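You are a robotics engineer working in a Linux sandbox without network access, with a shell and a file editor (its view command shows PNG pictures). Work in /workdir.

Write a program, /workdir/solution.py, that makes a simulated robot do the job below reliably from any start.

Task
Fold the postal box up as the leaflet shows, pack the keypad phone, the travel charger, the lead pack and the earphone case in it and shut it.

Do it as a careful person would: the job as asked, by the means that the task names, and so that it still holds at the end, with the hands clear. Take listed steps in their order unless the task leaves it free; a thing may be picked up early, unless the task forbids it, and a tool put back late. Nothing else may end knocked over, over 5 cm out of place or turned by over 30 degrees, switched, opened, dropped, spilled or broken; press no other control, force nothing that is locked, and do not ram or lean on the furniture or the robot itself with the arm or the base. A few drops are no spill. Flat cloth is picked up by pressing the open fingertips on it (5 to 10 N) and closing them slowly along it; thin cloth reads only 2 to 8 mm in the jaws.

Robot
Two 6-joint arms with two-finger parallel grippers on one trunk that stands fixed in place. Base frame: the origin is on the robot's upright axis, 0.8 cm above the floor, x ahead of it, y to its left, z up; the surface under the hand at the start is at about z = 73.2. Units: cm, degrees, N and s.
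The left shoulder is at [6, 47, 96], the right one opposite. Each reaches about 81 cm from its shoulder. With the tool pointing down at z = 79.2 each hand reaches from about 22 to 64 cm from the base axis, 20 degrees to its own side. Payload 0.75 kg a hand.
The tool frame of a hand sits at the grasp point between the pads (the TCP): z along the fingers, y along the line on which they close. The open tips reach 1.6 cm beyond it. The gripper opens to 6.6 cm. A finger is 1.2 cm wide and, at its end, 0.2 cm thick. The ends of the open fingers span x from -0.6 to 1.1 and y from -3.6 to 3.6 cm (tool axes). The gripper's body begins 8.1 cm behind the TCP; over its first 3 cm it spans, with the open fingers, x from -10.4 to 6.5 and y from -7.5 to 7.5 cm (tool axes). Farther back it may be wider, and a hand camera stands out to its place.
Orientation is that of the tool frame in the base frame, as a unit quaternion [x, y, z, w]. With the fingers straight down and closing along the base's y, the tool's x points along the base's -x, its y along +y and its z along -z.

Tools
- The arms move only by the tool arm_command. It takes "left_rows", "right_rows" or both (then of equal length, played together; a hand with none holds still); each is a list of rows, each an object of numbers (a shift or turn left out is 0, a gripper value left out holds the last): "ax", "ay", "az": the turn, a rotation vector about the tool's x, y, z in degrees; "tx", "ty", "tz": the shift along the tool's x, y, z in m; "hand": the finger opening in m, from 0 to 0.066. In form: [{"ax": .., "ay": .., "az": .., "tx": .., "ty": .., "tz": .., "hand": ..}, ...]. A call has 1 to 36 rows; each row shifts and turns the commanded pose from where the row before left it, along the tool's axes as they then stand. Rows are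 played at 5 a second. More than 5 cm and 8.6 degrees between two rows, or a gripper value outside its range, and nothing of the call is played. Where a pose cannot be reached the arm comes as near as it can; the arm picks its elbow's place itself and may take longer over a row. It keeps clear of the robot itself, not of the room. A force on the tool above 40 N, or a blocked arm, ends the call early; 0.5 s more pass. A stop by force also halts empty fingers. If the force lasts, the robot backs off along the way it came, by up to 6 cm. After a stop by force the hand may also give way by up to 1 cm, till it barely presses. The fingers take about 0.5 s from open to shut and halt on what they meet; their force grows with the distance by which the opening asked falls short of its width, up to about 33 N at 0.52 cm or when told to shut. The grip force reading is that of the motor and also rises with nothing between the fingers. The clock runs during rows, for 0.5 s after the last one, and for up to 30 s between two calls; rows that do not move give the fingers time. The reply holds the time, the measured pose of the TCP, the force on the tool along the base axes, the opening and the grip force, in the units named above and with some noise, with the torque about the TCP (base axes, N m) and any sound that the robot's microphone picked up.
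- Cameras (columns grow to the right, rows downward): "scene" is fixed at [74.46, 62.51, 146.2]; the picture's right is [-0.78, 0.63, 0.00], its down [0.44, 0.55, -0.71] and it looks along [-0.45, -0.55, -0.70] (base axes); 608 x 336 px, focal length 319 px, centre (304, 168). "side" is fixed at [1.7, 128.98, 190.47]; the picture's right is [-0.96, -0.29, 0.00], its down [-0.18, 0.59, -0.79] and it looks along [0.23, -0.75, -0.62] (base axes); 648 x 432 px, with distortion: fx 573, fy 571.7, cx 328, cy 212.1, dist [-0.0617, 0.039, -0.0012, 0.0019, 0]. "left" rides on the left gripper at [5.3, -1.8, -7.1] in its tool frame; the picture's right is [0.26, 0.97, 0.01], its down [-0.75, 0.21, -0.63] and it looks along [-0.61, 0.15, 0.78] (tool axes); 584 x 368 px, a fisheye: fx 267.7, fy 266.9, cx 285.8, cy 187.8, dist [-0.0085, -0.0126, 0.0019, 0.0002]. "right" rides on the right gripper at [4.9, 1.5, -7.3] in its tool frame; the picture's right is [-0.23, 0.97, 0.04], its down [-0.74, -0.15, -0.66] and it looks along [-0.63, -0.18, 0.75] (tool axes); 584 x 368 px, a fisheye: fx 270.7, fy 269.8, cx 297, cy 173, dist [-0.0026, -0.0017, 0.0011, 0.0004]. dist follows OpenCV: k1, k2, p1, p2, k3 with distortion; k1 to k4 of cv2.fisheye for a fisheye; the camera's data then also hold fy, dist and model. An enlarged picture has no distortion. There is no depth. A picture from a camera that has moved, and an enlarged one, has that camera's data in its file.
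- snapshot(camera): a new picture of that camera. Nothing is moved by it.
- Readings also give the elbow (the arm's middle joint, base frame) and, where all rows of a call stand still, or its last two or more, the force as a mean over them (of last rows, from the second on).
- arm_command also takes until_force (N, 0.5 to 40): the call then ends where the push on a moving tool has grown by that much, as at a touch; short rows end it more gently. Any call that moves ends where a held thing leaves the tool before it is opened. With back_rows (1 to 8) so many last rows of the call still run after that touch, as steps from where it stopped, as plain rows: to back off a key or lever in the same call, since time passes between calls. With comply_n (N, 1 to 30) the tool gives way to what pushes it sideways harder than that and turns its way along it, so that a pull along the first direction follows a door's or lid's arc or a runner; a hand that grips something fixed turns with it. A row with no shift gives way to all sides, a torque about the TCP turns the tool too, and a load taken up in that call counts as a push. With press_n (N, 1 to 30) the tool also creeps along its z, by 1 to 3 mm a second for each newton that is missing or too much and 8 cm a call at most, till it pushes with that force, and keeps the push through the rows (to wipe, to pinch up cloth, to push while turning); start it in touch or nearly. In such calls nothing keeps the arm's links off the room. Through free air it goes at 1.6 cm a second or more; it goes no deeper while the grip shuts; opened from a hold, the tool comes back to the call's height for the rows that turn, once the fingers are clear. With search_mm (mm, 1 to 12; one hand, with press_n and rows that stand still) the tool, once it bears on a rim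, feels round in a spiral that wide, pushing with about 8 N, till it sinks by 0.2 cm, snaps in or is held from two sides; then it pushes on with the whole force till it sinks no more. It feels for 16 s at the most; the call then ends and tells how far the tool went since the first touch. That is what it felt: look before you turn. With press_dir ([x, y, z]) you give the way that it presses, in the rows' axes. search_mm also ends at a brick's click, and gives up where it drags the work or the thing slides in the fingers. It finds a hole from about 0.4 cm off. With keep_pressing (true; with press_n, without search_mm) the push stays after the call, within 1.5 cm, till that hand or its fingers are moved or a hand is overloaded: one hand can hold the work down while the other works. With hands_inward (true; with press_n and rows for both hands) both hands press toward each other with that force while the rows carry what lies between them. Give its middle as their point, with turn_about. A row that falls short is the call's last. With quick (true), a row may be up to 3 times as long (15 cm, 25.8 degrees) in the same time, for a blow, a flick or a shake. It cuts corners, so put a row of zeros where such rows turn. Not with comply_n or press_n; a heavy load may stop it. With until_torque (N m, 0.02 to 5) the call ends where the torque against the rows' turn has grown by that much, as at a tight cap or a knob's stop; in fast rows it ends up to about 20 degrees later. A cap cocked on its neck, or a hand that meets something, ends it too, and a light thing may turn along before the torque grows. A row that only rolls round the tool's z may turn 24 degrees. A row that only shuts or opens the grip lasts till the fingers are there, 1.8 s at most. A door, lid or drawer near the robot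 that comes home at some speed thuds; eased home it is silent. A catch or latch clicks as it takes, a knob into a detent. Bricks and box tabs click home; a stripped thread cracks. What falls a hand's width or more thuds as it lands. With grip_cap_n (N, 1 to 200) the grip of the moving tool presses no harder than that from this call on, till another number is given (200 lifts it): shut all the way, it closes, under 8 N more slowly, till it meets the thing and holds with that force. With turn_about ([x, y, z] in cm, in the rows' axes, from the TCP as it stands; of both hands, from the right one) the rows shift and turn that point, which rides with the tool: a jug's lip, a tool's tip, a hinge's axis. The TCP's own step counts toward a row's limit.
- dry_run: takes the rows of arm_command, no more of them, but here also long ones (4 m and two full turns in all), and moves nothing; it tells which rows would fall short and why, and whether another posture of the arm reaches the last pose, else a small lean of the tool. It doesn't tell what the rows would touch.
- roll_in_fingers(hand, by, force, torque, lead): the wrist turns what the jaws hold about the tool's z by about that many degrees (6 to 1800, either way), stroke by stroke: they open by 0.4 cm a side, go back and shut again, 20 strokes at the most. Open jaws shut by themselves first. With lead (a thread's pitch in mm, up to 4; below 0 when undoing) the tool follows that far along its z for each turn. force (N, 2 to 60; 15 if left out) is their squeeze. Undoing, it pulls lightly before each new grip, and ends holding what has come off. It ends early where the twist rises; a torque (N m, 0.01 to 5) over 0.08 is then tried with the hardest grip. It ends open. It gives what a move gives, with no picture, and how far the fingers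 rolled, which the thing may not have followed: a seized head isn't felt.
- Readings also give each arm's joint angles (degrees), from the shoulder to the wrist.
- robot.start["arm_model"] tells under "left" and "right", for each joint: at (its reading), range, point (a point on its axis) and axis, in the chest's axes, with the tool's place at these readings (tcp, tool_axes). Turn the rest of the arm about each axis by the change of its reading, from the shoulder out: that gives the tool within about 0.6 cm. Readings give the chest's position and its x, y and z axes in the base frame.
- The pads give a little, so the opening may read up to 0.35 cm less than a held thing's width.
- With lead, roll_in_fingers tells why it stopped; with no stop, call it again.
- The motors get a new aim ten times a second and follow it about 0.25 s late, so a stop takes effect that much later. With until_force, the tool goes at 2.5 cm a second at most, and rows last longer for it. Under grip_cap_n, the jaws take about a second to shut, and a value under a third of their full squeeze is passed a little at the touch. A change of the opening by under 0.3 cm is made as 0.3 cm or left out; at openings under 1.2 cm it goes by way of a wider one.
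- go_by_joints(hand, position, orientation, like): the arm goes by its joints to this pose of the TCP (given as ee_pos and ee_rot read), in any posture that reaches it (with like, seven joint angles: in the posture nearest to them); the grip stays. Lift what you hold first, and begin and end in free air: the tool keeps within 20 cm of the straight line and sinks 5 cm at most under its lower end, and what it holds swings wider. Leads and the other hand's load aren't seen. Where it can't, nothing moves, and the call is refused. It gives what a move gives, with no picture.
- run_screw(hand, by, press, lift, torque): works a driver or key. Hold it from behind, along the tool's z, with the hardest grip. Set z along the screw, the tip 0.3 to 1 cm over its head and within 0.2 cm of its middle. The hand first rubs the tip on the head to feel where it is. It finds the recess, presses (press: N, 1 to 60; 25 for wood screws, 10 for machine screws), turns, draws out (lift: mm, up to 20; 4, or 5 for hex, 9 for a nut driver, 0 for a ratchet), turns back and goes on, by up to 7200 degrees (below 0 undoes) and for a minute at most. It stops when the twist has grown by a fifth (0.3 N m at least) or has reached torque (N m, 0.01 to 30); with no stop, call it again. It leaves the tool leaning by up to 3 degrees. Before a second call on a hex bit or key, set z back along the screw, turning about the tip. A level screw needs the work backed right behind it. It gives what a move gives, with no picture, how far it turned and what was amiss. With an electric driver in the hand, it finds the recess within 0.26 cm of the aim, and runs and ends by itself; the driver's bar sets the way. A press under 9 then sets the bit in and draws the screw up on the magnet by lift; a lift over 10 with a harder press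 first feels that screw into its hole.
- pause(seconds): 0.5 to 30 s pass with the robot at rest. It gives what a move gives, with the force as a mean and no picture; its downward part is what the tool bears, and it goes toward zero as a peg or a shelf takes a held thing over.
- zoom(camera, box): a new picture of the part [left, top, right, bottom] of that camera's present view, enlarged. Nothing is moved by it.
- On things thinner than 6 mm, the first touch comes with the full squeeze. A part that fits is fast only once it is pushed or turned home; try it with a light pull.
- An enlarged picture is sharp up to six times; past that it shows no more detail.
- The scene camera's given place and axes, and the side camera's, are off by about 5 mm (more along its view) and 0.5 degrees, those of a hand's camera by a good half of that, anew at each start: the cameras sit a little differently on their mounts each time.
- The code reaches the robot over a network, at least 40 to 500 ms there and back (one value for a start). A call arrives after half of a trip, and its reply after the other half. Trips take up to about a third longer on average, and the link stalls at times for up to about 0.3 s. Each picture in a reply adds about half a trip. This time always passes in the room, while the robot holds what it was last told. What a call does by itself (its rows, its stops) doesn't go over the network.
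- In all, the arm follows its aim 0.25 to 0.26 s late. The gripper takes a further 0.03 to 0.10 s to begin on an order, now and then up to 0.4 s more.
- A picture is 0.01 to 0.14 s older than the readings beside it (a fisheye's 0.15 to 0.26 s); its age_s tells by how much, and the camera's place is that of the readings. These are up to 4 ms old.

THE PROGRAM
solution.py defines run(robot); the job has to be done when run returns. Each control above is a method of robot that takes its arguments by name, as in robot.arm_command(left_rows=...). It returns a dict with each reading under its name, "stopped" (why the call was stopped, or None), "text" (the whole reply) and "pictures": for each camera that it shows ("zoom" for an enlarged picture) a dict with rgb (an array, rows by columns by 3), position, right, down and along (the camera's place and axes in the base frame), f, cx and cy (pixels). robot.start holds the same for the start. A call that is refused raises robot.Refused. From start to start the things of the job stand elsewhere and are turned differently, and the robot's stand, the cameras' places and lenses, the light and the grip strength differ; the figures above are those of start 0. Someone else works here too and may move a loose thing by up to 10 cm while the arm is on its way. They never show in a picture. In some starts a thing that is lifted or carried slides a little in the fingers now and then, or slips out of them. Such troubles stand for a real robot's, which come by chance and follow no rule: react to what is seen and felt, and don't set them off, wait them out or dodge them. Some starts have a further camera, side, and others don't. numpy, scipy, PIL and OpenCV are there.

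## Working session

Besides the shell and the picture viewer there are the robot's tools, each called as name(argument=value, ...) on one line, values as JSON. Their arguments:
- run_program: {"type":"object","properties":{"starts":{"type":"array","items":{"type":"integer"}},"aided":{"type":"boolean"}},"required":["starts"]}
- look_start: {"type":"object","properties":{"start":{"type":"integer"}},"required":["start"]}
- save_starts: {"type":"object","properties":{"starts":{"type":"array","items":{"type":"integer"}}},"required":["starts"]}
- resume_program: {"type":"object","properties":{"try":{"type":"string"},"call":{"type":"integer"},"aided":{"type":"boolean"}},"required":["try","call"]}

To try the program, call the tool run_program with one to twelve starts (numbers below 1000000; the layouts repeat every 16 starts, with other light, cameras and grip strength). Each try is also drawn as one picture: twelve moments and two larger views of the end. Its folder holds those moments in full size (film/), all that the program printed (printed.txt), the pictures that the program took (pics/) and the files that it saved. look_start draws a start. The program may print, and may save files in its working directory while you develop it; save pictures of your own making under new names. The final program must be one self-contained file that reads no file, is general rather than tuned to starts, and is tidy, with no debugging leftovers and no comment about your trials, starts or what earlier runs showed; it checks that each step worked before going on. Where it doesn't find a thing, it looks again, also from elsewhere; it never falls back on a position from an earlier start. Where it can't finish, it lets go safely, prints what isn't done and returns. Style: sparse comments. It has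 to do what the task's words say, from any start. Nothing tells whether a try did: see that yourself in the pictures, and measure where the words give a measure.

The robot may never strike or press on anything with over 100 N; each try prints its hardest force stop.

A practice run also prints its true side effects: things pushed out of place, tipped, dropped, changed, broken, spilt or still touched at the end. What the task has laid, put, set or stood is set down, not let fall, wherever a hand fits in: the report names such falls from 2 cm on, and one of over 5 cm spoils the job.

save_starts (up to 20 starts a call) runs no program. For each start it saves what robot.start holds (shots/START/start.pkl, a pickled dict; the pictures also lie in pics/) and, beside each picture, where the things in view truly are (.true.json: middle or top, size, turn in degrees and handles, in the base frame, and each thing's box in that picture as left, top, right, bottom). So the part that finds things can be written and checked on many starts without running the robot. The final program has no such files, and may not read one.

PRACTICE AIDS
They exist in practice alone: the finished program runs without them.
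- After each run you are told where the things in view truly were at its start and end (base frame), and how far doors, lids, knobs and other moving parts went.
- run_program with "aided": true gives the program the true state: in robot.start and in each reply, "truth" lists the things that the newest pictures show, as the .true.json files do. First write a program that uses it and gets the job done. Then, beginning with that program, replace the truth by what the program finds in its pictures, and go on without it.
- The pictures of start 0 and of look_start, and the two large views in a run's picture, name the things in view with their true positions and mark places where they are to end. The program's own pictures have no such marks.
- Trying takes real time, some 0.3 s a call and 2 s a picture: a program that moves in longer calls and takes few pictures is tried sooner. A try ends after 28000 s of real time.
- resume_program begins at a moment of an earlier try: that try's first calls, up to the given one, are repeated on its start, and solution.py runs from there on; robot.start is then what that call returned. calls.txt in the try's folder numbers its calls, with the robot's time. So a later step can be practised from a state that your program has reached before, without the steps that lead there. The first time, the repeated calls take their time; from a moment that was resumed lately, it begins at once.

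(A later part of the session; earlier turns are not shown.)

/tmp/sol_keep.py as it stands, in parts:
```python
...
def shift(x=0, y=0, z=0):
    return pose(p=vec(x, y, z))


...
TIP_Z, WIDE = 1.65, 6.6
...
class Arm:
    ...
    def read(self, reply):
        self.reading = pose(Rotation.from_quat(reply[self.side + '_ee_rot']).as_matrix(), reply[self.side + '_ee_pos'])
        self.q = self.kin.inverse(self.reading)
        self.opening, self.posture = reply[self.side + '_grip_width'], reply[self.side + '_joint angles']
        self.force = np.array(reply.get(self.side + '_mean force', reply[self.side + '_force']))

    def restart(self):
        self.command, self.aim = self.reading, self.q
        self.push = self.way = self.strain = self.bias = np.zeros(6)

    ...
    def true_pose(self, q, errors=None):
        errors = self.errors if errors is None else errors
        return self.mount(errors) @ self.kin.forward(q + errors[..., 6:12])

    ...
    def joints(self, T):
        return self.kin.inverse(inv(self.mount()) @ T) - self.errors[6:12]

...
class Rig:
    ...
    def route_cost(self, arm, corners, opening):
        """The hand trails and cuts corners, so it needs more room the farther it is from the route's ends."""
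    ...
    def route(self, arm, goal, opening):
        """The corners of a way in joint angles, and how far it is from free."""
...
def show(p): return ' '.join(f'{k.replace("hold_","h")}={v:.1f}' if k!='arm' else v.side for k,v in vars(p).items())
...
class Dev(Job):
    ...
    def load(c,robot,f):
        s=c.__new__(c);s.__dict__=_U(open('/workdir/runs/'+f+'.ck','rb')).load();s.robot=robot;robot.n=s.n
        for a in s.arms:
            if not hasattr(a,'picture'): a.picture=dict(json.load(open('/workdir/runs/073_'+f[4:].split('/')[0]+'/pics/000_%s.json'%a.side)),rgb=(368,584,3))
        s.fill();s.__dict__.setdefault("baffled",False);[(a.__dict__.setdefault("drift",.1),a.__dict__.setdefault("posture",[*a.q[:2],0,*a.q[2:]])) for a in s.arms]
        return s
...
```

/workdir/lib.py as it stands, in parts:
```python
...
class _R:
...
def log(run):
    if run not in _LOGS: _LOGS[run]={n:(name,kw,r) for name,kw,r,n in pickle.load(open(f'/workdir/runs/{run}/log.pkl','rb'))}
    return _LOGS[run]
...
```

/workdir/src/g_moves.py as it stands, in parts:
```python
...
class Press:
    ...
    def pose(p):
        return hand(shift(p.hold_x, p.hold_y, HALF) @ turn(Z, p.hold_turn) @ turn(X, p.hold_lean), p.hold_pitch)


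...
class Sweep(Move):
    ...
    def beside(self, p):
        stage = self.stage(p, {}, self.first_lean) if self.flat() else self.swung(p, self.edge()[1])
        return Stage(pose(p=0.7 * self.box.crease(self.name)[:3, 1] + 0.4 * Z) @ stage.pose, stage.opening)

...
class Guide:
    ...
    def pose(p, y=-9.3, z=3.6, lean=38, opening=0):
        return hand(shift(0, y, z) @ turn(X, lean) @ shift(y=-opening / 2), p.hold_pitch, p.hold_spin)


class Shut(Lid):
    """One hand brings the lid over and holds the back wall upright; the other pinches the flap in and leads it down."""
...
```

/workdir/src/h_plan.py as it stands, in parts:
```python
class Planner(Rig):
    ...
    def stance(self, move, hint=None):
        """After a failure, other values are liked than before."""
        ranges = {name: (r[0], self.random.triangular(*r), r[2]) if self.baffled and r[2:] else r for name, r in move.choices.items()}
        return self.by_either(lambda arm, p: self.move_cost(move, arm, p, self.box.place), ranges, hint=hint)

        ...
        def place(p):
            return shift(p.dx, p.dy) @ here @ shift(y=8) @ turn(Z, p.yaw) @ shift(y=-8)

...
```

```bash
cd /workdir; cat src/x_dev.py src/x_job.py; for f in sm.sh rg.sh stops.py cq.py pic.py map.py lifts.py why.py replay.py lib.py fake.py fk.sh; do echo "#### $f"; cat $f; done; ls runs | tail -30
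```

```text
import pickle
LOG=[]
def _slim(r): return {**r,'pictures':{k:{a:b for a,b in v.items() if a!='rgb'} for k,v in r.get('pictures',{}).items()}}
class Rec:
    def __init__(s,robot):
        s.r=robot; s.start=robot.start; s.Refused=robot.Refused; s.n=0; s.truth={}
        LOG.append(('start',{},_slim(robot.start),0))
    def __getattr__(s,name):
        def f(**kw):
            s.n+=1
            r=getattr(s.r,name)(**kw)
            LOG.append((name,kw,_slim(r),s.n))
            if name=='arm_command':
                s.truth={}
                for l in r['text'].split('\n'):
                    if 'short by' in l or 'thud' in l or 'crack' in l: print('  TEXT',s.n,l[:10],l[-90:])
            s.truth.update({t['name']:t for t in r.get('truth',[])})
            return r
        return f
    def save(s):
        pickle.dump(LOG,open('log.pkl','wb'))
import json, time, traceback, glob
def show(p): return ' '.join(f'{k.replace("hold_","h")}={v:.1f}' if k!='arm' else v.side for k,v in vars(p).items())
def tname(k):
    n=k.replace('postal box ','').replace('lid ','').replace('wall top','rim').replace(' wall','')
    if n.startswith('left '): n=n[5:]+'-'
    if n.startswith('right '): n=n[6:]+'+'
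    return n
class _P(pickle.Pickler):
    def persistent_id(s,o):
        if isinstance(o,type) and globals().get(o.__name__) is o and o.__module__==Rec.__module__: return o.__name__
class _U(pickle.Unpickler):
    def persistent_load(s,n): return globals()[n]
STEPS='survey raise_sides turn_in_ears roll_front_wall fold_lid_edges raise_back_wall pack shut_lid'.split()
class Dev(Job):
    walls=[];verbose=1;watch=();off=np.eye(4);step='survey'
    def dump(s,name):
        r=s.robot;s.n=r.n;s.robot=None;rep=s.reply;s.reply={k:v for k,v in rep.items() if k!='pictures'}
        for c in s.stands: c.view.rgb=None
        for a in s.arms: a.picture=dict(a.picture,rgb=a.picture['rgb'].shape)
        _P(open(name+'.ck','wb')).dump(s.__dict__);s.robot=r;s.fill()
    def fill(s):
        for a in s.arms: a.picture['rgb']=np.zeros(a.picture['rgb'],np.uint8)
    def ck(s,name):
        s.dump(str(s.robot.n));print('CK',s.robot.n,name,'t=%.0f'%s.reply['clock'],flush=True)
    @classmethod
    def load(c,robot,f):
        s=c.__new__(c);s.__dict__=_U(open('/workdir/runs/'+f+'.ck','rb')).load();s.robot=robot;robot.n=s.n
        for a in s.arms:
            if not hasattr(a,'picture'): a.picture=dict(json.load(open('/workdir/runs/073_'+f[4:].split('/')[0]+'/pics/000_%s.json'%a.side)),rgb=(368,584,3))
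        s.fill();s.__dict__.setdefault("baffled",False);[(a.__dict__.setdefault("drift",.1),a.__dict__.setdefault("posture",[*a.q[:2],0,*a.q[2:]])) for a in s.arms]
        return s
    @classmethod
    def auto(c,robot,*names):
        return c.load(robot,min(names,key=lambda f:abs(c.load(robot,f).reply['clock']-robot.start['clock'])))
    def attempt(s,work,move):
        s.ck(type(move).__name__+' '+(getattr(move,'name','') or move.item.name)+' '+str(getattr(move,'to','')));super().attempt(work,move)
    def prepare(s,move):
        p=super().prepare(move);print(' plan',show(p));return p
    def place_for(s,move):
        T,p=super().place_for(move);print(' place',s.box.place[:2,3].round(1),heading(s.box.place).round(),'->',T[:2,3].round(1),heading(T).round(),'fault %.1f'%p.fault);return T,p
    def transfer(s,p,item,target,*a):
        print(' transfer',s.robot.n,item.name,item.place[:2,3].round(1),'->',target[:2,3].round(1),show(p));super().transfer(p,item,target,*a)
    def locate(s,name):
        n=s.robot.n;it=super().locate(name);t=s.robot.truth.get(name)
        if t: print('  item',s.robot.n,name,'calls',s.robot.n-n,'err',(apply(s.off,t['centre'])-it.place[:3,3])[:2].round(1),round(wrap(heading(it.place)-90-t['yaw'],180)),(it.size[1::-1]-t['size'][:2]).round(1),'box',apply(inv(s.box.place),it.place[:3,3])[:2].round(1),'tilt',t['tilt'])
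        return it
    def tangles(s,T): return {tname(t['name']):t['now'] for t in T if 'now' in t and t['name'].startswith('postal')}
    def tplace(s):
        b=s.robot.truth.get('postal box');return b and [s.off@shift(*b['centre'])@turn(Z,b['yaw']),b['tilt']]
    def survey(s):
        super().survey();T=s.tplace()
        if T: s.off=s.box.place@inv(T[0]);print('survey',s.robot.n,(s.box.place-T[0])[:3,3].round(2))
    def note(s,arm,stage,more=0):
        A=s.tangles(s.reply.get('truth',[]));e=s.box.place[:3,:3].T@(arm.pose[:3,3]-arm.goal[:3,3]);T=s.tplace()
        bb=' box %s %d %s'%((inv(s.box.place)@T[0])[:3,3].round(1),round(heading(inv(s.box.place)@T[0])),T[1]) if T else ''
        print('    .',s.robot.n,' '.join('%s %.0f/%.0f'%(k,v,A.get(k,np.nan)) for k,v in (stage.bent or {}).items()),'flap %.0f'%A.get('flap',np.nan) if s.step=='shut_lid' else '','e',e.round(1),'w',arm.opening,'m%.1f'%more,bb,'CLICK'*bool(s.heard and s.step=='roll_front_wall'))
    def look(s,loose=()):
        s.loose=loose;s.dump('look%d'%s.robot.n);return super().look(loose)
    def measure(s,sights,loose):
        ok=super().measure(sights,loose);A=s.tangles(s.robot.truth.values());T=s.tplace();E=s.box.angles
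        D=inv(s.box.place)@T[0] if T else np.eye(4)
        bad=[k for k in A if abs(A[k]-E[k])>4]
        print('  look',s.robot.n,s.box.place[:2,3].round(1),heading(s.box.place).round(),'d%.2f'%norm(D[:2,3]),'ag%.2f'%s.agreement(sights),'' if ok else 'UNSURE',' '.join('%s=%.0f/%.0f'%(k,E[k],A.get(k,np.nan))+'!'*(k in bad) for k in dict.fromkeys([*(n for g in loose for n in g.names),*bad])))
        return ok
    def go(s,last='shut_lid'):
        for k in STEPS[STEPS.index(s.step):STEPS.index(last)+1]: getattr(s,k)()
def _wrap(k,f):
    def g(s):
        s.step=k;f(s);print('DONE',k,s.robot.n,'t=%.0f'%s.reply['clock'],flush=True)
    g.__name__=k;return g
for _k in STEPS: setattr(Dev,_k,_wrap(_k,getattr(Dev,_k)))
_run=run
def run(robot):
    import sys
    robot=Rec(robot);so=sys.stdout;sys.stdout=open('dev.txt','w')
    try: main(robot)
    except Exception: traceback.print_exc(limit=-2,file=so);traceback.print_exc(limit=-4,file=sys.stdout)
    finally: robot.save();sys.stdout.close();sys.stdout=so
def _once(s):
    s.attempt(s.shut,Shut(s.box));r=s.robot.pause(seconds=10);print('END',s.tangles(s.robot.snapshot(camera='scene').get('truth',[])))
Dev.once=_once
#### sm.sh
# one-paragraph summary of a run's dev log
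for r in "$@"; do echo "== $r $(ls /workdir/runs/$r/pics | grep -c '^000_side.png')side"; awk '/^CK/{printf " %s:%s",$2,($3=="Put"?$5:($3=="Tuck"?substr($4,1,1) $5:($3=="Sweep"?$4:$3)));next} /^ place/{printf " [mv]";next} /^trying again/{s=$0;sub(/trying again: /,"",s);sub(/ \(the readings.*/,"",s);sub(/ hand.: the force.*/,"",s);sub(/stopped in row /,"F",s);printf " {%s}",substr(s,1,60);next} /^  TEXT/{printf " T";next} /UNSURE/{printf " ?";next} /^  look/{printf ".";next} /^(DONE|survey|  *)/{next} {printf " <<%s>>",substr($0,1,90)} END{print ""}' /workdir/runs/$r/dev.txt; done
#### rg.sh
# rg.sh RUN ckA ckB : dev log between two checkpoints
awk -v a=$2 -v b=$3 '/^CK/{on=($2>=a&&$2<b)} on' /workdir/runs/$1/dev.txt | tr -s ' ' | sed 's/ m0.0//; s/ (the readings.*//' | cut -c1-${4:-170}
#### stops.py
exec(open('/workdir/lib.py').read())
for run in sys.argv[1:]:
    L=log(run);cks=sorted(int(f.split('/')[-1][:-3]) for f in glob.glob(f'/workdir/runs/{run}/[0-9]*.ck'));ls=looks(run)
    for n,(name,kw,r) in L.items():
        if r.get('stopped') and 'left the tool' not in r['stopped']:
            J=Dev.load(_R(),f'{run}/look{max([k for k in ls if k<n] or ls[:1])}');print(run,n,max([0]+[k for k in cks if k<n]),r['stopped'][8:34],[len(v) for v in kw.values() if isinstance(v,list)])
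            for a in J.arms: a.read(r)
            for a in J.arms:
                if a.side in r['stopped']:
                    S=np.vstack(fingers(a.opening)+HOUSINGS);P=apply(a.pose,S);d=distance([PLATFORM],P);o=J.other(a);A,B=a.balls(a.q,a.opening),o.balls(o.q,o.opening)
                    print('    plat %.1f'%d.min(),S[d.argmin()],P[d.argmin()],'low %.1f'%(P[:,2].min()-J.table),S[P[:,2].argmin()],'top %.1f'%outside_by(J.top,P[P[:,2].argmin()]),'fix %.1f'%distance(J.fixtures,P).min(),'other %.1f'%(norm(A[0][:,None]-B[0])-A[1][:,None]-B[1]).min(),a.q.round(),'Kz %.0f'%(1/(a.kin.jacobian(a.q)[:,2]**2/a.STIFFNESS).sum()))
#### cq.py
exec(open('/workdir/lib.py').read())
def cmds(run,ck,a,b,side):
    J=Dev.load(_R(),f'{run}/{ck}');L=log(run);arm=J.arms[SIDES.index(side)];C=arm.command
    for n in range(J.n+1,b+1):
        name,kw,r=L[n]
        if name=='go_by_joints' and kw['hand']==side: arm.read(r);C=arm.reading;print(n,'realign')
        if name!='arm_command' or side+'_rows' not in kw: continue
        for x in kw[side+'_rows']:
            v=np.array([x.get(k,0) for k in ('tx','ty','tz','ax','ay','az')]);C=C@twist(np.r_[v[:3]*100,np.radians(v[3:])])
        arm.read(r)
        if r['stopped']: C=arm.reading
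        if n>=a: print(n,'cmd',arm.kin.inverse(C).round(2),'cmd-q',(arm.kin.inverse(C)-arm.q).round(2),'tip',(apply(arm.pose,(0.28,0,TIP_Z))-(0,0,J.table)).round(2),'F',arm.force)
    return J,L
if __name__=='__main__': cmds(sys.argv[1],sys.argv[2],int(sys.argv[3]),int(sys.argv[4]),sys.argv[5])
#### pic.py
exec(open('/workdir/lib.py').read())
run=sys.argv[1];L=log(run);ims=[]
for a in sys.argv[2:]:
    n=min(k for k in L if k>=int(a) and L[k][2]['pictures']);im=cv2.imread(picfile(run,n))[...,::-1].copy();k=min(560/im.shape[1],370/im.shape[0]);im=cv2.resize(im,None,fx=k,fy=k,interpolation=cv2.INTER_AREA);cv2.putText(im,str(n),(5,20),0,.7,(255,255,0),2);ims.append(im)
sheet(ims,3,scale=.85)
#### map.py
exec(open('/workdir/lib.py').read())
def planmap(J,run):
    pic=dict(log(run)[0][2]['pictures']['scene'],rgb=cv2.imread(f'/workdir/runs/{run}/pics/000_scene.png')[...,::-1]);v=View(pic)
    v2=View(dict(json.load(open(f'/workdir/runs/{run}/pics/000_side.json')),rgb=cv2.imread(f'/workdir/runs/{run}/pics/000_side.png')[...,::-1]))
    g=block(np.arange(110,0,-.33),np.arange(80,-80,-.33),[J.table]);n=len(np.arange(110,0,-.33))
    im=(sample(v.rgb,v.pixels(g).reshape(n,-1,2))//2+sample(v2.rgb,v2.pixels(g).reshape(n,-1,2))//2).copy()
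    def ed(m,c):
        m=np.uint8(m.reshape(n,-1));im[m>cv2.erode(m,np.ones((3,3)))]=c
    ed(outside_by(J.top,g)<0,(0,255,0))
    for f in J.fixtures[:1]+J.fixtures[3:]: ed(distance([f],g)<0,(255,0,0))
    for f in J.things(): ed(distance([f],g)<0,(255,255,0))
    return im
if __name__=='__main__':
    ims=[]
    for run in sys.argv[1:]:
        J=Dev.load(_R(),f'{run}/look{looks(run)[0]}');im=planmap(J,run);cv2.putText(im,run[9:],(5,20),0,.7,(255,255,255),2);ims.append(im)
    sheet(ims,4)
#### lifts.py
exec(open('/workdir/lib.py').read())
for run in sys.argv[1:]:
    L=log(run);lines=open(f'/workdir/runs/{run}/dev.txt').read().split('\n');out=[]
    for i,l in enumerate(lines):
        w=l.split()
        if l.startswith('CK'): name=w[3];kind=w[2]
        if l.startswith(' plan'): side=w[-1]
        if w[:1]==['.'] and w[2]=='e' and kind in('Sweep','Roll','Lid') and lines[i+1].split()[:1]==['.'] and lines[i+1].split()[2]!='e' and lines[i+2].split()[2:3]==['e']:
            n=int(w[1]);F=np.array(L[n][2][side+'_force']);F0=np.array(L[n-1][2][side+'_force'])
            res=re.search(re.escape(name)+r'=(\S+?)/',lines[i+3]);e=re.search(r'e \[(.*?)\]',l)[1].split()
            out.append('%s%s %.0f,%.0f>%s'%(name,side[0],norm(F[:2]),F[2],res and res[1]))
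    print(run[-3:],' | '.join(out))
#### why.py
exec(open('/workdir/lib.py').read())
import linecache
def why(f):
    g=globals();old=g['short_of'];out={}
    def spy(v,l):
        r=old(v,l);fr=sys._getframe(1)
        if np.size(r) and np.max(r)>0.05:
            up=fr.f_back
            while up.f_code.co_name not in('move_cost','<lambda>','why'): up=up.f_back
            k=(linecache.getline(fr.f_code.co_filename,fr.f_lineno).strip()[:75],up.f_lineno,int(np.argmax(r)));out.setdefault(k,[]).append(round(float(np.max(r)),1))
        return r
    g['short_of']=spy
    try: c=f()
    finally: g['short_of']=old
    for k,v in out.items(): print('     ',k,v)
    return c
def one(p): return SimpleNamespace(**{k:np.array([v]) for k,v in vars(p).items() if k!='arm'})
def newleaf(J):
    if len(J.fixtures)>2 and abs(J.fixtures[0][3,:3]-J.fixtures[1][3,:3]).max()<1e-6:
        T=inv(np.linalg.lstsq(prism(rectangle(0,19.3,-21.2,21.2),-1,.3*26.5),J.fixtures[0],rcond=None)[0]);J.fixtures=[LEAFLET@inv(T)]+J.fixtures[3:]
#### replay.py
exec(open('/workdir/lib.py').read())
class Replay:
    class Refused(Exception): pass
    def __init__(s,run,side=False):
        s.run=run;s.L=log(run);s.n=0;s.truth={}
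        st=s.L[0][2];s.start={**st,'pictures':{k:dict(v,rgb=cv2.imread(f'/workdir/runs/{run}/pics/000_{k}.png')[...,::-1]) for k,v in st['pictures'].items() if side or k!='side'}}
        s.truth.update({t['name']:t for t in st.get('truth',[])})
    def __getattr__(s,name):
        def f(**kw):
            s.n+=1;nm,k,r=s.L[s.n];assert nm==name,(s.n,nm,name)
            s.truth.update({t['name']:t for t in r.get('truth',[])})
            if r['pictures']: r={**r,'pictures':{a:dict(b,rgb=cv2.imread(picfile(s.run,s.n))[...,::-1]) for a,b in r['pictures'].items()}}
            return r
        return f
#### lib.py
import glob,json,pickle,sys,time,os
for _f in sorted(glob.glob('/workdir/src/[a-w]_*.py'))+['/workdir/src/x_dev.py','/workdir/src/x_job.py']: exec(compile(open(_f).read(),_f,'exec'))
np.set_printoptions(precision=2,suppress=True,linewidth=200)
STARTS=sorted(int(d.split('/')[-1]) for d in glob.glob('/workdir/shots/*'))
def start(s): return pickle.load(open(f'/workdir/shots/{s}/start.pkl','rb'))
def truth(s):
    D={}
    for f in glob.glob(f'/workdir/shots/{s}/pics/000_*.true.json'):
        T=json.load(open(f));D.update({t['name']:t for t in (T if isinstance(T,list) else T['things'])})
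    return D
def sheet(ims,cols,out='/tmp/o.png',scale=1):
    H=max(i.shape[0] for i in ims);W=max(i.shape[1] for i in ims);M=np.zeros((H*-(-len(ims)//cols),W*cols,3),np.uint8)
    for k,i in enumerate(ims):
        i=np.clip(i,0,255).astype(np.uint8);i=i if i.ndim==3 else i[...,None]
        M[H*(k//cols):H*(k//cols)+i.shape[0],W*(k%cols):W*(k%cols)+i.shape[1]]=i
    cv2.imwrite(out,cv2.resize(M,None,fx=scale,fy=scale,interpolation=cv2.INTER_AREA if scale<1 else cv2.INTER_NEAREST)[...,::-1])
def overlay(J,S,reach=.3):
    ims=[]
    for s in S:
        im=np.clip(s.colour*1.3,0,255).astype(np.uint8);im[s.open<.5]//=2
        for m in J.matches([s],reach):
            for p,f in zip(m.px,m.found): cv2.circle(im,tuple(np.int32(p*16)),12,(0,255,0) if f else (255,0,0),-1,cv2.LINE_AA,4)
        ims.append(im)
    return ims
class _R:
    class Refused(Exception): pass
_LOGS={}
def log(run):
    if run not in _LOGS: _LOGS[run]={n:(name,kw,r) for name,kw,r,n in pickle.load(open(f'/workdir/runs/{run}/log.pkl','rb'))}
    return _LOGS[run]
def looks(run): return sorted(int(f.split('look')[-1][:-3]) for f in glob.glob(f'/workdir/runs/{run}/look*.ck'))
def picfile(run,n):
    L=log(run);ns=[k for k in L if k and L[k][2]['pictures']]
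    fs=sorted((f for f in glob.glob(f'/workdir/runs/{run}/pics/*.png')),key=lambda f:int(f.split('/')[-1].split('_')[0]))
    return fs[len(fs)-len(ns)+ns.index(n)]
def sight(J,run,n):
    name,kw,r=log(run)[n];k,pic=list(r['pictures'].items())[0]
    pic=dict(pic,rgb=cv2.imread(picfile(run,n))[...,::-1])
    J.robot.truth.update({t['name']:t for t in r.get('truth',[])});J.robot.n=n
    return Sight(pic,{c.side:c for c in J.stands+J.arms}[kw['camera']],J.arms)
def relook(run,n,extra=0,name='look'):
    r=_R();J=Dev.load(r,f'{run}/{name}{n}');L=log(run);r.truth={t['name']:t for t in L[n][2].get('truth',[])};S=[]
    while n+1 in L:
        n+=1
        if L[n][0] in('zoom','snapshot'): S.append(sight(J,run,n))
        elif extra and L[n+1][0]=='snapshot':
            extra-=1
            for a in J.arms: a.read(L[n][2])
        else: break
    return J,S
def trueangles(J): return {k:v for k,v in J.tangles(J.robot.truth.values()).items()}
def crop(s,im,pt,r,size=400):
    c=s.pixels(pt);h=r*s.f[0]/norm(pt-s.T[:3,3]);k=size/2/h
    return cv2.warpAffine(im,np.array([[k,0,size/2-k*c[0]],[0,k,size/2-k*c[1]]]),(size,size),flags=cv2.INTER_CUBIC)
#### fake.py
# offline planning test: python fake.py START...  (ideal arms, no contacts, no pictures)
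import os;os.environ['OMP_NUM_THREADS']=os.environ['OPENBLAS_NUM_THREADS']='1'
import sys,pickle,os,numpy as np,traceback,time,json,glob
os.makedirs('/tmp/fk',exist_ok=True);os.chdir('/tmp/fk')
sys.path.insert(0,'/workdir');import solution as S
exec(open('/workdir/old/x_world.py').read(),S.__dict__)
class Fake:
    class Refused(Exception): pass
    def pause(s,**k): pass
    def __init__(s,st): s.start=pickle.load(open(f'/workdir/shots/{st}/start.pkl','rb'));s.n=0;s.truth={};s.st=st
class F(S.Dev):
    rows=0
    def send(self,tracks,rest=0,**o):
        self.robot.n+=1
        for arm,track in tracks.items():
            od=arm.divided([arm.order(*step) for step in track]);self.rows+=len(od)
            for row in arm.rows(od,len(od)): assert np.isfinite(list(row.values())).all()
            Q=np.array([arm.q]+[t[0] for t in track]);lo,hi=arm.kin.limits.T
            if np.abs(np.diff(Q,axis=0)).max()>30 or (Q[1:]<lo-1).any() or (Q[1:]>hi+1).any(): print('   LIMIT',[f.name for f in traceback.extract_stack()[-5:-1]],np.abs(np.diff(Q,axis=0)).max().round(),np.maximum(lo-Q,Q-hi).max(0).clip(0).round())
            arm.q=arm.aim;arm.opening=4.4 if o.get('grip_cap_n')==9 or arm.load and arm.asked==0 else arm.asked
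    def dump(s,n): pass
    def realign(s,a): a.drift=0
    def look(s,loose=None):
        for k in [n for g in loose or () for n in g.names]:
            s.box.angles[k]=max(s.box.angles[k],S.set_after(s.lastbent.get(k,0))+(3 if k[:4] in('wing','side') else 0),63*(loose[0].low==83))
        return True
    def note(s,arm,stage,more=0):
        for k,v in (stage.bent or {}).items(): s.lastbent[k]=max(s.lastbent.get(k,0),v)
        s.heard='click'
    def overview(s): return []
    def snap(s,c): return None
    def find_item(s,n,*x): return True
    def locate(s,n): return s.items[n]
    def survey(s):
        s.lastbent={};S.world(s,s.robot.st);a,b=s.top[:2];d=S.unit(b-a);m=a+d*(0-a[1])/d[1];n=np.array([-d[1],d[0]]);s.top=np.array([m-d*58,m+d*58,m+d*58+n*70,m-d*58+n*70])
        for f in glob.glob(f'/workdir/shots/{s.robot.st}/pics/000_*.true.json'):
            T=json.load(open(f))
            for t in T if isinstance(T,list) else T['things']:
                if t['name'] in S.ITEMS: s.items[t['name']]=S.Item(t['name'],S.shift(*t['centre'][:2],s.table)@S.turn(S.Z,t['yaw']+90),[t['size'][i] for i in (1,0,2)])
        r=Fake(s.robot.st);K=S.Job(r);V=[S.Sight(r.start['pictures'][c.side],c,K.arms) for c in K.stands+K.arms];K.find_blank(V);K.find_leaflet(V);K.find_top(V);s.top,s.walls,s.fixtures=K.top,K.walls,K.fixtures
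        for a in s.arms: s.park(a)
for st in sys.argv[1:]:
    t0=time.time();print('=====',st);J=F(Fake(int(st)))
    try: J.go()
    except Exception: traceback.print_exc(limit=-3,file=sys.stdout)
    print('END',st,J.step,'cpu %.0f'%(time.time()-t0),'calls',J.robot.n,'rows',J.rows,flush=True)
#### fk.sh
grep -h "place\|CK\|trying\|END\|LIMIT\|transfer\|plan\|Error" $@ | sed -E 's/ (along|pitch|dx)=.*fault/ fault/; s/ t=0//; s/score=[0-9.]*//' | cut -c1-110 | tr '\n' ';' | sed 's/CK [0-9]*/\n/g'
089_start111
089_start112
089_start114
089_start116
089_start118
090_start118
091_start118
092_start118
093_start129
093_start130
093_start131
093_start132
093_start133
093_start135
093_start136
093_start137
093_start138
093_start143
094_start135
094_start144
094_start146
094_start148
094_start149
094_start150
094_start151
094_start153
094_start155
094_start156
094_start157
094_start158
```

```bash
cd /workdir; bash sm.sh 094_start148 094_start157 094_start135 094_start151; bash rg.sh 094_start157 977 1400 | head -90; python3 stops.py 094_start157
```

```text
== 094_start148 1side
 <<cameras ['scene', 'right', 'left', 'side']>> 70:side-... 118:side+ [mv]..... 189:bear- [mv].... 243:bear-.. 272:fear-.. 302:fear+ [mv].... 377:bear+ [mv].... 453:side-.. 482:side+.. 513:Roll.... 582:wing+ [mv].... {F7 (right}. 641:wing+ [mv] {F3 (left}. 693:wing+ [mv].. [mv]... {F7 (left}. 765:wing+. {F7 (left}. 790:wing+. {F7 (left}. <<the wing+ does not stay folded>>. 826:wing+. {F7 (left}. 849:wing+. {F7 (left}. 873:wing+. {F6 (left}. 898:wing+. {F6 (left}. 923:wing+. {F7 (left}. <<the wing+ does not stay folded>>. 960:wing+. {F7 (left}. 983:wing+... 1029:wing-..... 1094:flap. {F7 (right}. 1120:flap. {F8 (right}. 1145:flap. {F4 (right}. 1171:flap... 1213:Lid [mv]..... 1283:case {the fingers do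 not get round the earphone case}. 1314:case.. 1367:phone.. 1400:pack [mv].... 1461:charger... 1504:Shut...
== 094_start157 1side
 <<cameras ['scene', 'right', 'left']>> 67:side-.... 121:side+ [mv]..... 188:bear-.. 215:bear-.. 244:bear+.. 271:bear+. ?. 300:fear+.. 327:fear- [mv].... 378:side+.. 407:side-.. 436:Roll... 493:wing-.... 545:wing+ [mv]...... 617:flap... 657:Lid. {F6 (right} ?. 682:Lid. {F6 (right}. 703:Lid. {F7 (right} ?. 727:Lid [mv]... ? ? ? {F2 (right} ?. 799:case [mv] {the lead pack has moved}. 863:case [mv].... 915:phone.. 946:pack.. 977:charger [mv].... ?. 1045:Shut ?. {F8 (right}. 1077:Shut [mv]. {F1 (right}. 1099:Shut [mv]. {F1 (right}. <<the lid does not stay shut>>.. 1132:Shut [mv]. {F4 (right}. 1153:Shut [mv]. {F4 (right}. 1174:Shut [mv]. {F1 (right}. <<the lid does not stay shut>>.. 1207:Shut [mv]. {F4 (right}. 1228:Shut [mv]. {F4 (right}. 1249:Shut [mv]. {F1 (right}. <<the lid does not stay shut>>.. 1282:Shut [mv]. {F4 (right}. 1303:Shut [mv]. {F1 (right}. 1325:Shut [mv]. ?..
== 094_start135 1side
 <<cameras ['scene', 'right', 'left', 'side']>> 90:side- [mv]..... 191:side+ [mv]...... 295:bear-.. 324:bear-.. 353:bear+.. 382:fear+.. 411:fear- [mv] {the travel charger has moved}. 426:fear- [mv] {the travel charger has moved}. 439:fear- [mv] {the travel charger has moved}. 452:fear- [mv].... 527:side+.. 558:side-.. 587:Roll [mv]...... 685:wing-
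== 094_start151 1side
 <<cameras ['scene', 'right', 'left', 'side']>> 70:side- [mv]..... 193:side+ [mv]..... 266:bear-.. 295:bear+.. 324:bear+.. 353:fear+ [mv].... 407:fear- [mv].... 459:side+.. 489:side-.. 519:Roll.... 588:wing- [mv] {the travel charger has moved}. 603:wing- [mv] {the travel charger has moved}. 616:wing-
CK 977 Put travel charger t=2049
 place [43.6 7.5] 177.0 -> [41.4 -0.4] -177.0 fault 0.0
 look 987 [43.6 7.5] 177.0 d0.19 ag0.87 
 . 993 e [-0.5 -0.4 0.2] w 0.2 box [ 1.3 7. -0. ] 8 0 
 look 1000 [41.8 0. ] -176.0 d0.21 ag0.77 
 item 1002 travel charger calls 2 err [0.3 0.4] -1 [-0.1 -0.2] box [-9.5 34. ] tilt 0
 plan along=-0.0 pitch=2.0 skew=0.0 lean=0.0 spin=0.0 flip=0.0 fault=0.0 score=0.0 right
 transfer 1002 travel charger [ 53.9 -33.2] -> [36.3 2.9] along=-0.0 pitch=2.0 skew=0.0 lean=0.0 spin=0.0 flip=0.0 fault=0.0 score=0.0 right
 look 1021 [41.8 0.1] -176.0 d0.17 ag0.91 
 look 1030 [41.7 0.1] -176.0 d0.18 ag0.93 
 item 1032 travel charger calls 2 err [-0.1 -0.3] 1 [-0.5 -0.2] box [ 4.9 -3.7] tilt 0
 item 1034 earphone case calls 2 err [0.1 0.1] 0 [-0.2 -0.3] box [5.9 4. ] tilt 0
 item 1036 keypad phone calls 2 err [0.1 0.2] -1 [0.2 0.3] box [-4.1 4.3] tilt 0
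 item 1038 lead pack calls 2 err [-0.1 0.1] -1 [0.2 0.2] box [-4.6 -2.9] tilt 0
 item 1040 travel charger calls 2 err [-0.2 0.1] 0 [-0.1 -0.7] box [ 4.8 -3.3] tilt 0
DONE pack 1040 t=2157
 look 1043 [41.8 -0. ] -176.0 d0.23 ag0.93 UNSURE back=47/39! lid=-5/nan
 look 1045 [41.8 0.1] -176.0 d0.13 ag0.93 back=41/39 lid=0/2
CK 1045 Shut back 152 t=2163
 plan along=-0.0 pitch=-0.0 lean=-62.0 spin=180.0 hpitch=0.1 hspin=180.0 fault=0.0 score=0.0 right
 look 1051 [41.2 -1.8] -176.0 d0.16 ag0.42 UNSURE flap=64/51!
 look 1053 [41.3 -1.8] -176.0 d0.15 ag0.64 back=41/28!
 . 1063 back 50/nan lid 0/-0 flap 51 e [-0.1 0. 0. ] w 6.57 box [-0. -0.1 -0. ] 1 0 
 . 1064 back 70/46 lid 0/2 flap 51 e [ 0.1 0.1 -0.3] w 6.57 m-0.0 box [-0. -0.1 -0. ] 1 0 
 . 1065 back 89/82 lid 0/-35 flap 88 e [-0.8 1. 0.6] w 6.58 m0.3 box [-0.8 -1.2 -0. ] 1 0 
trying again: stopped in row 8 (right hand): the force on the tool passed its limit at 40 N
 look 1077 [42.3 3.4] -174.0 d0.07 ag0.90 back=37/nan lid=-21/-21
CK 1077 Shut back 152 t=2234
 place [42.3 3.4] -174.0 -> [41.9 3.5] -174.0 fault 1.2
 plan along=0.0 pitch=-5.8 lean=-58.0 spin=180.0 hpitch=11.3 hspin=180.0 fault=1.2 score=1.4 right
 look 1082 [42.3 3.4] -174.0 d0.11 ag0.84 
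trying again: stopped in row 1 (right hand): the force on the tool passed its limit at 40 N
 look 1099 [42.3 3.4] -174.0 d0.07 ag0.90 back=37/nan lid=-21/-21
CK 1099 Shut back 152 t=2307
 place [42.3 3.4] -174.0 -> [42.3 3.7] -175.0 fault 1.2
 plan along=-0.2 pitch=-1.4 lean=-58.1 spin=180.0 hpitch=7.7 hspin=180.0 fault=1.2 score=1.2 right
 look 1104 [42.3 3.4] -174.0 d0.11 ag0.83 
trying again: stopped in row 1 (right hand): the force on the tool passed its limit at 41 N
 look 1121 [42.3 3.4] -174.0 d0.08 ag0.90 back=37/nan lid=-21/-21
the lid does not stay shut
 look 1129 [42.3 3.4] -174.0 d0.07 ag0.89 back=37/nan lid=-21/-21
 look 1132 [42.3 3.4] -174.0 d0.12 ag0.91 back=40/nan lid=-25/-21
CK 1132 Shut back 152 t=2400
 place [42.3 3.4] -174.0 -> [42.6 3.8] -173.0 fault 1.3
 plan along=0.0 pitch=0.2 lean=-57.0 spin=180.0 hpitch=11.5 hspin=180.0 fault=1.2 score=1.3 right
 look 1137 [42.3 3.4] -174.0 d0.12 ag0.86 
trying again: stopped in row 4 (right hand): the force on the tool passed its limit at 40 N
 look 1153 [42.3 3.4] -174.0 d0.07 ag0.92 back=36/nan lid=-20/-21
CK 1153 Shut back 152 t=2468
 place [42.3 3.4] -174.0 -> [42.9 2.7] -174.0 fault 1.2
 plan along=0.1 pitch=6.3 lean=-58.2 spin=180.0 hpitch=3.5 hspin=180.0 fault=1.2 score=1.2 right
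 look 1158 [42.4 3.4] -174.0 d0.12 ag0.79 
trying again: stopped in row 4 (right hand): the force on the tool passed its limit at 40 N
 look 1174 [42.3 3.4] -174.0 d0.07 ag0.91 back=36/nan lid=-20/-21
CK 1174 Shut back 152 t=2541
 place [42.3 3.4] -174.0 -> [42.4 4.6] -174.0 fault 1.2
 plan along=-0.0 pitch=2.6 lean=-57.2 spin=180.0 hpitch=-10.4 hspin=180.0 fault=1.2 score=1.2 right
 look 1179 [42.3 3.4] -174.0 d0.11 ag0.80 
trying again: stopped in row 1 (right hand): the force on the tool passed its limit at 45 N
 look 1196 [42.3 3.4] -174.0 d0.07 ag0.90 back=37/nan lid=-21/-21
the lid does not stay shut
 look 1204 [42.3 3.4] -174.0 d0.07 ag0.90 back=37/nan lid=-21/-21
 look 1207 [42.3 3.4] -174.0 d0.12 ag0.90 back=40/nan lid=-25/-21!
CK 1207 Shut back 152 t=2633
 place [42.3 3.4] -174.0 -> [42.6 3.6] -175.0 fault 1.3
 plan along=-0.2 pitch=0.4 lean=-58.7 spin=180.0 hpitch=10.6 hspin=180.0 fault=1.3 score=1.6 right
 look 1212 [42.3 3.4] -174.0 d0.11 ag0.84 lid=-25/-21!
trying again: stopped in row 4 (right hand): the force on the tool passed its limit at 40 N
 look 1228 [42.3 3.4] -174.0 d0.08 ag0.91 back=36/nan lid=-20/-21
CK 1228 Shut back 152 t=2702
 place [42.3 3.4] -174.0 -> [42.7 3. ] -175.0 fault 1.2
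 plan along=0.2 pitch=1.7 lean=-57.7 spin=180.0 hpitch=11.3 hspin=180.0 fault=1.2 score=1.2 right
 look 1233 [42.3 3.4] -174.0 d0.10 ag0.86 
trying again: stopped in row 4 (right hand): the force on the tool passed its limit at 40 N
 look 1249 [42.3 3.4] -174.0 d0.08 ag0.91 back=36/nan lid=-20/-21
CK 1249 Shut back 152 t=2775
 place [42.3 3.4] -174.0 -> [42.4 3.2] -175.0 fault 1.2
 plan along=-0.1 pitch=0.0 lean=-58.7 spin=180.0 hpitch=-26.6 hspin=180.0 fault=1.2 score=1.3 right
 look 1254 [42.3 3.4] -174.0 d0.12 ag0.78 
trying again: stopped in row 1 (right hand): the force on the tool passed its limit at 40 N
 look 1271 [42.3 3.4] -174.0 d0.08 ag0.90 back=36/nan lid=-20/-21
the lid does not stay shut
 look 1279 [42.3 3.4] -174.0 d0.08 ag0.90 back=36/nan lid=-20/-21
 look 1282 [42.3 3.4] -174.0 d0.12 ag0.91 back=40/nan lid=-25/-21
CK 1282 Shut back 152 t=2866
 place [42.3 3.4] -174.0 -> [42.4 3.7] -176.0 fault 1.3
 plan along=-0.1 pitch=6.0 lean=-58.2 spin=180.0 hpitch=-12.0 hspin=180.0 fault=1.3 score=1.4 right
 look 1287 [42.2 3.4] -174.0 d0.17 ag0.82 
trying again: stopped in row 4 (right hand): the force on the tool passed its limit at 40 N
 look 1303 [42.3 3.4] -174.0 d0.07 ag0.91 back=37/nan lid=-21/-21
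094_start157 674 657 in row 6 (right hand): the [6, 6]
    plat 8.2 [ 6.5 -3.3 -7. ] [ 25.15 -25.61  82.39] low 0.0 [-0.22 -3.44  1.65] top -11.7 fix 19.8 other 21.7 [ 23.  31. 132.  96.  47. -34.] Kz 8
094_start157 698 682 in row 6 (right hand): the [6, 6]
    plat 4.9 [ 6.5 -3.3 -9.5] [ 21.9  -23.83  83.93] low -0.0 [-0.22 -3.44  1.65] top -9.6 fix 23.9 other 22.1 [ 34.  27. 138. 117.  37. -44.] Kz 8
094_start157 719 703 in row 7 (right hand): the [8, 8]
    plat 7.4 [ 6.5 -3.3 -7. ] [ 24.42 -24.82  82.36] low -0.0 [-0.22 -3.43  1.65] top -11.1 fix 20.6 other 21.3 [ 25.  31. 133.  99.  45. -35.] Kz 8
094_start157 788 727 in row 2 (right hand): the [2, 2]
    plat 21.6 [ 6.5 -3.3 -7. ] [38.59 -0.79 98.5 ] low 17.2 [-0.22 -3.48  1.65] top -23.6 fix 22.3 other 4.9 [46. 49. 43. 30. 63. 44.] Kz 3
094_start157 1066 1045 in row 8 (right hand): the [8, 8]
    plat 21.4 [ 6.5  3.3 -7. ] [ 38.35 -18.85  92.23] low 8.9 [ 0.78 -3.46  1.65] top -24.8 fix 14.5 other 19.1 [ 21.  34. 104.  88.  58. -46.] Kz 3
094_start157 1088 1077 in row 1 (right hand): the [1]
    plat 24.1 [ 6.5  3.3 -7. ] [ 41.15 -34.7   84.27] low 0.0 [-0.22 -3.42  1.65] top -29.0 fix 5.6 other 38.6 [  1.  48.  96.  65.  71. -51.] Kz 4
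094_start157 1110 1099 in row 1 (right hand): the [1]
    plat 23.3 [ 6.5  3.3 -7. ] [ 40.32 -33.92  84.04] low 0.0 [-0.22 -3.41  1.65] top -28.7 fix 6.5 other 38.0 [  2.  46. 100.  69.  68. -54.] Kz 5
094_start157 1142 1132 in row 4 (right hand): the [4]
    plat 22.6 [ 6.5  3.3 -7. ] [ 39.61 -34.1   84.06] low 0.0 [-0.22 -3.42  1.65] top -28.3 fix 7.2 other 38.1 [  1.  44. 103.  70.  65. -56.] Kz 5
094_start157 1163 1153 in row 4 (right hand): the [4]
    plat 21.3 [ 6.5  3.3 -9.5] [ 38.29 -35.52  84.9 ] low 0.0 [ 0.78 -3.42  1.65] top -27.0 fix 8.5 other 38.0 [  1.  42. 110.  79.  62. -63.] Kz 5
094_start157 1185 1174 in row 1 (right hand): the [1]
    plat 22.2 [ 6.5  3.3 -7. ] [ 39.19 -33.54  83.9 ] low 0.0 [ 0.78 -3.42  1.65] top -27.2 fix 7.7 other 37.8 [  2.  43. 106.  73.  64. -58.] Kz 5
094_start157 1217 1207 in row 4 (right hand): the [4]
    plat 22.7 [ 6.5  3.3 -7. ] [ 39.75 -34.14  83.95] low 0.0 [-0.22 -3.41  1.65] top -28.4 fix 6.9 other 38.3 [  1.  45. 103.  71.  67. -56.] Kz 5
094_start157 1238 1228 in row 4 (right hand): the [4]
    plat 22.1 [ 6.5  3.3 -7. ] [ 39.05 -33.97  83.92] low 0.0 [-0.22 -3.42  1.65] top -27.9 fix 7.6 other 38.2 [  1.  44. 106.  72.  65. -58.] Kz 5
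094_start157 1260 1249 in row 1 (right hand): the [1]
    plat 22.8 [ 6.5  3.3 -7. ] [ 39.77 -34.07  83.94] low 0.0 [-0.22 -3.42  1.65] top -28.4 fix 6.9 other 38.1 [  1.  45. 103.  71.  67. -56.] Kz 5
094_start157 1292 1282 in row 4 (right hand): the [4]
    plat 21.3 [ 6.5  3.3 -9.5] [ 38.35 -35.79  84.9 ] low 0.0 [ 0.78 -3.42  1.65] top -27.0 fix 8.4 other 38.2 [  1.  42. 110.  78.  62. -63.] Kz 5
094_start157 1314 1303 in row 1 (right hand): the [1]
    plat 23.5 [ 6.5  3.3 -7. ] [ 40.49 -34.18  84.19] low 0.0 [-0.22 -3.42  1.65] top -28.5 fix 6.2 other 38.0 [  2.  47.  99.  67.  70. -52.] Kz 5
```

```bash
cd /workdir; python3 - <<'E'
exec(open('/workdir/lib.py').read())
L=log('094_start157')
for n in range(1030,1078):
    nm,kw,r=L[n]
    print(n,nm,kw.get('camera',''),[ (k[0],len(v)) for k,v in kw.items() if k.endswith('rows')], r.get('right_ee_pos'),r.get('right_force'),r.get('left_ee_pos'))
E
python3 pic.py 094_start157 1041 1045 1049 1050 1051 1053
```

```text
1030 snapshot right [] None None None
1031 arm_command  [('r', 8)] [37.59, -2.22, 86.09] [9.4, 14.7, -3.5] [31.94, 37.29, 94.62]
1032 snapshot right [] None None None
1033 arm_command  [('r', 6)] [36.47, -4.33, 86.87] [-5.1, -11.9, 0.2] [31.94, 37.29, 94.62]
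1034 snapshot right [] None None None
1035 arm_command  [('r', 6)] [43.9, -5.93, 86.61] [0.4, 3.5, 2.6] [31.94, 37.29, 94.62]
1036 snapshot right [] None None None
1037 arm_command  [('r', 6)] [38.96, 3.67, 91.66] [-7.5, -18.8, -1.4] [31.94, 37.29, 94.62]
1038 snapshot right [] None None None
1039 arm_command  [('r', 6)] [37.54, 4.95, 92.71] [-1.4, -1.4, 0.0] [31.94, 37.29, 94.61]
1040 snapshot right [] None None None
1041 zoom scene [] None None None
1042 snapshot left [] None None None
1043 snapshot right [] None None None
1044 arm_command  [('r', 8)] [41.3, -9.23, 89.72] [9.2, 13.7, -1.3] [31.94, 37.29, 94.61]
1045 snapshot right [] None None None
1046 go_by_joints  [] [41.22, -9.28, 89.29] [-0.5, 0.2, 2.8] [31.94, 37.29, 94.61]
1047 arm_command  [('l', 9)] [41.22, -9.29, 89.27] [-0.7, 0.9, 3.4] [39.18, 14.88, 82.53]
1048 arm_command  [('r', 36)] [44.41, -31.82, 85.44] [-9.2, -0.5, 4.9] [39.23, 14.84, 82.54]
1049 zoom scene [] None None None
1050 snapshot left [] None None None
1051 snapshot right [] None None None
1052 arm_command  [('r', 26)] [29.8, 6.05, 92.11] [0.5, -0.8, 0.8] [39.23, 14.83, 82.54]
1053 snapshot right [] None None None
1054 arm_command  [('r', 25)] [44.45, -31.47, 85.55] [-7.8, 0.9, 4.6] [39.22, 14.83, 82.52]
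1055 arm_command  [('l', 5)] [44.52, -31.47, 85.47] [-8.4, 1.1, 4.1] [38.64, 9.38, 78.1]
1056 arm_command  [('l', 1)] [44.52, -31.47, 85.47] [-8.3, 0.9, 4.7] [38.86, 9.1, 78.48]
1057 arm_command  [('l', 1)] [44.52, -31.47, 85.47] [-8.6, 2.3, 4.6] [39.09, 8.95, 78.76]
1058 arm_command  [('l', 3)] [44.52, -31.47, 85.47] [-8.4, 0.8, 4.4] [39.24, 8.12, 77.84]
1059 arm_command  [('r', 3)] [43.65, -28.41, 82.94] [2.9, -1.2, 3.5] [39.25, 8.1, 77.84]
1060 arm_command  [('r', 1)] [43.78, -28.37, 83.14] [7.1, 0.2, -7.0] [39.25, 8.1, 77.84]
1061 arm_command  [('r', 1)] [43.76, -28.5, 83.25] [0.6, 1.5, -6.1] [39.25, 8.1, 77.84]
1062 arm_command  [('r', 4)] [43.8, -27.62, 82.73] [-4.9, -2.0, 4.7] [39.25, 8.1, 77.84]
1063 arm_command  [('r', 9), ('l', 9)] [43.74, -24.22, 84.97] [9.3, 0.8, -6.9] [39.25, 8.1, 77.84]
1064 arm_command  [('r', 12), ('l', 12)] [43.05, -19.3, 87.74] [-0.9, -2.4, -6.6] [39.25, 8.1, 77.84]
1065 arm_command  [('r', 12), ('l', 12)] [43.61, -14.37, 87.54] [-11.0, -12.7, 11.3] [39.93, 8.79, 77.7]
1066 arm_command  [('r', 8), ('l', 8)] [45.15, -13.53, 86.7] [-0.4, -2.1, 2.0] [40.85, 9.87, 77.53]
1067 arm_command  [('l', 5)] [45.3, -13.65, 86.65] [1.5, -0.7, -1.3] [40.38, 14.12, 82.73]
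1068 arm_command  [('l', 4)] [45.29, -13.65, 86.65] [2.5, -0.5, -1.7] [39.53, 12.27, 87.27]
1069 arm_command  [('r', 5)] [44.98, -19.54, 89.53] [9.8, 3.5, -6.3] [39.57, 12.25, 87.34]
1070 go_by_joints  [] [44.96, -19.54, 89.54] [10.0, 2.6, -6.6] [39.5, 12.32, 87.02]
1071 arm_command  [('l', 9)] [44.96, -19.55, 89.54] [8.8, 4.0, -6.3] [31.92, 37.21, 95.02]
1072 go_by_joints  [] [44.85, -19.57, 89.27] [1.5, -0.4, 2.8] [31.92, 37.21, 95.02]
1073 arm_command  [('r', 20)] [31.59, -35.52, 94.75] [1.9, -0.9, 4.9] [31.92, 37.22, 95.02]
1074 pause  [] [31.59, -35.52, 94.75] [2.5, -1.0, 4.6] [31.92, 37.22, 95.02]
1075 zoom scene [] None None None
1076 snapshot left [] None None None
1077 snapshot right [] None None None
```

View /tmp/o.png

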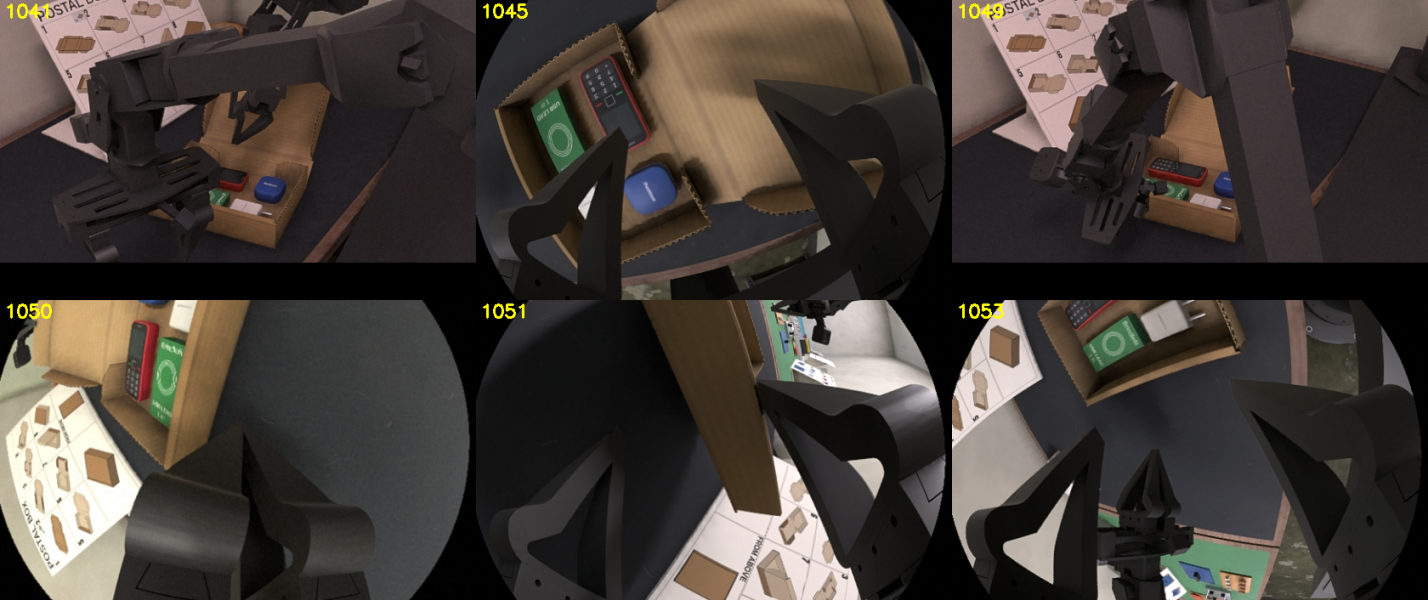

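```bash
cd /workdir; cat > /tmp/t1.py <<'E'
exec(open('/workdir/lib.py').read())
run='094_start157';L=log(run)
J=Dev.load(_R(),run+'/1045');m=Shut(J.box);p=J.stance(m);print(show(p),J.box.angles)
for a in J.arms: a.read(L[1047][2]);a.restart()
arm=p.arm;T=J.box.place@m.beside(p).pose@shift(z=-7);print(arm.aim,arm.joints(T))
for k in range(6):
    t=time.time();way,f=J.route(arm,arm.joints(T),WIDE);print(f,[arm.true_pose(q)[:3,3].round() for q in way],time.time()-t)
print(J.route_cost(arm,np.array([arm.aim]*4),WIDE),J.route_cost(arm,np.array([arm.joints(T)]*4),WIDE))
E
python3 /tmp/t1.py
```

```text
along=-0.0 pitch=-0.0 lean=-62.0 spin=180.0 hpitch=0.1 hspin=180.0 fault=0.0 score=0.0 right {'base': 0.0, 'front': 89.5, 'rim': 84.0, 'inner': 95.0, 'back': 40.6069071930105, 'lid': 0.07403947552162649, 'flap': 63.82751648594361, 'side+': 89.0, 'front ear+': 90.0, 'back ear+': 91.80064464794171, 'wing+': 91.73390405520159, 'side-': 89.0, 'front ear-': 90.0, 'back ear-': 93.27959656078987, 'wing-': 93.57606116072898}
[  57.03   35.24   74.18  -28.52   71.73 -117.65] [ -3.52  32.01 108.36  67.    73.8  -51.68]
12.423238060373311 [array([ 32., -17.,  95.]), array([ 33., -37.,  95.]), array([ 45., -32.,  86.])] 0.19501566886901855
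11.382346451642013 [array([ 45., -18.,  96.]), array([ 43., -33.,  89.]), array([ 45., -32.,  86.])] 0.15798616409301758
0.1847183095330519 [array([ 36., -23., 102.]), array([ 39., -33., 104.]), array([ 45., -32.,  86.])] 0.15018963813781738
2.02824881896521 [array([ 35., -26., 101.]), array([ 41., -34.,  93.]), array([ 45., -32.,  86.])] 0.1504201889038086
2.6988900768956228 [array([ 46., -10., 103.]), array([ 48., -30., 101.]), array([ 45., -32.,  86.])] 0.1558990478515625
1.5147278196542555 [array([ 41., -17., 101.]), array([ 39., -29., 101.]), array([ 45., -32.,  86.])] 0.15726804733276367
0.0 0.0
```

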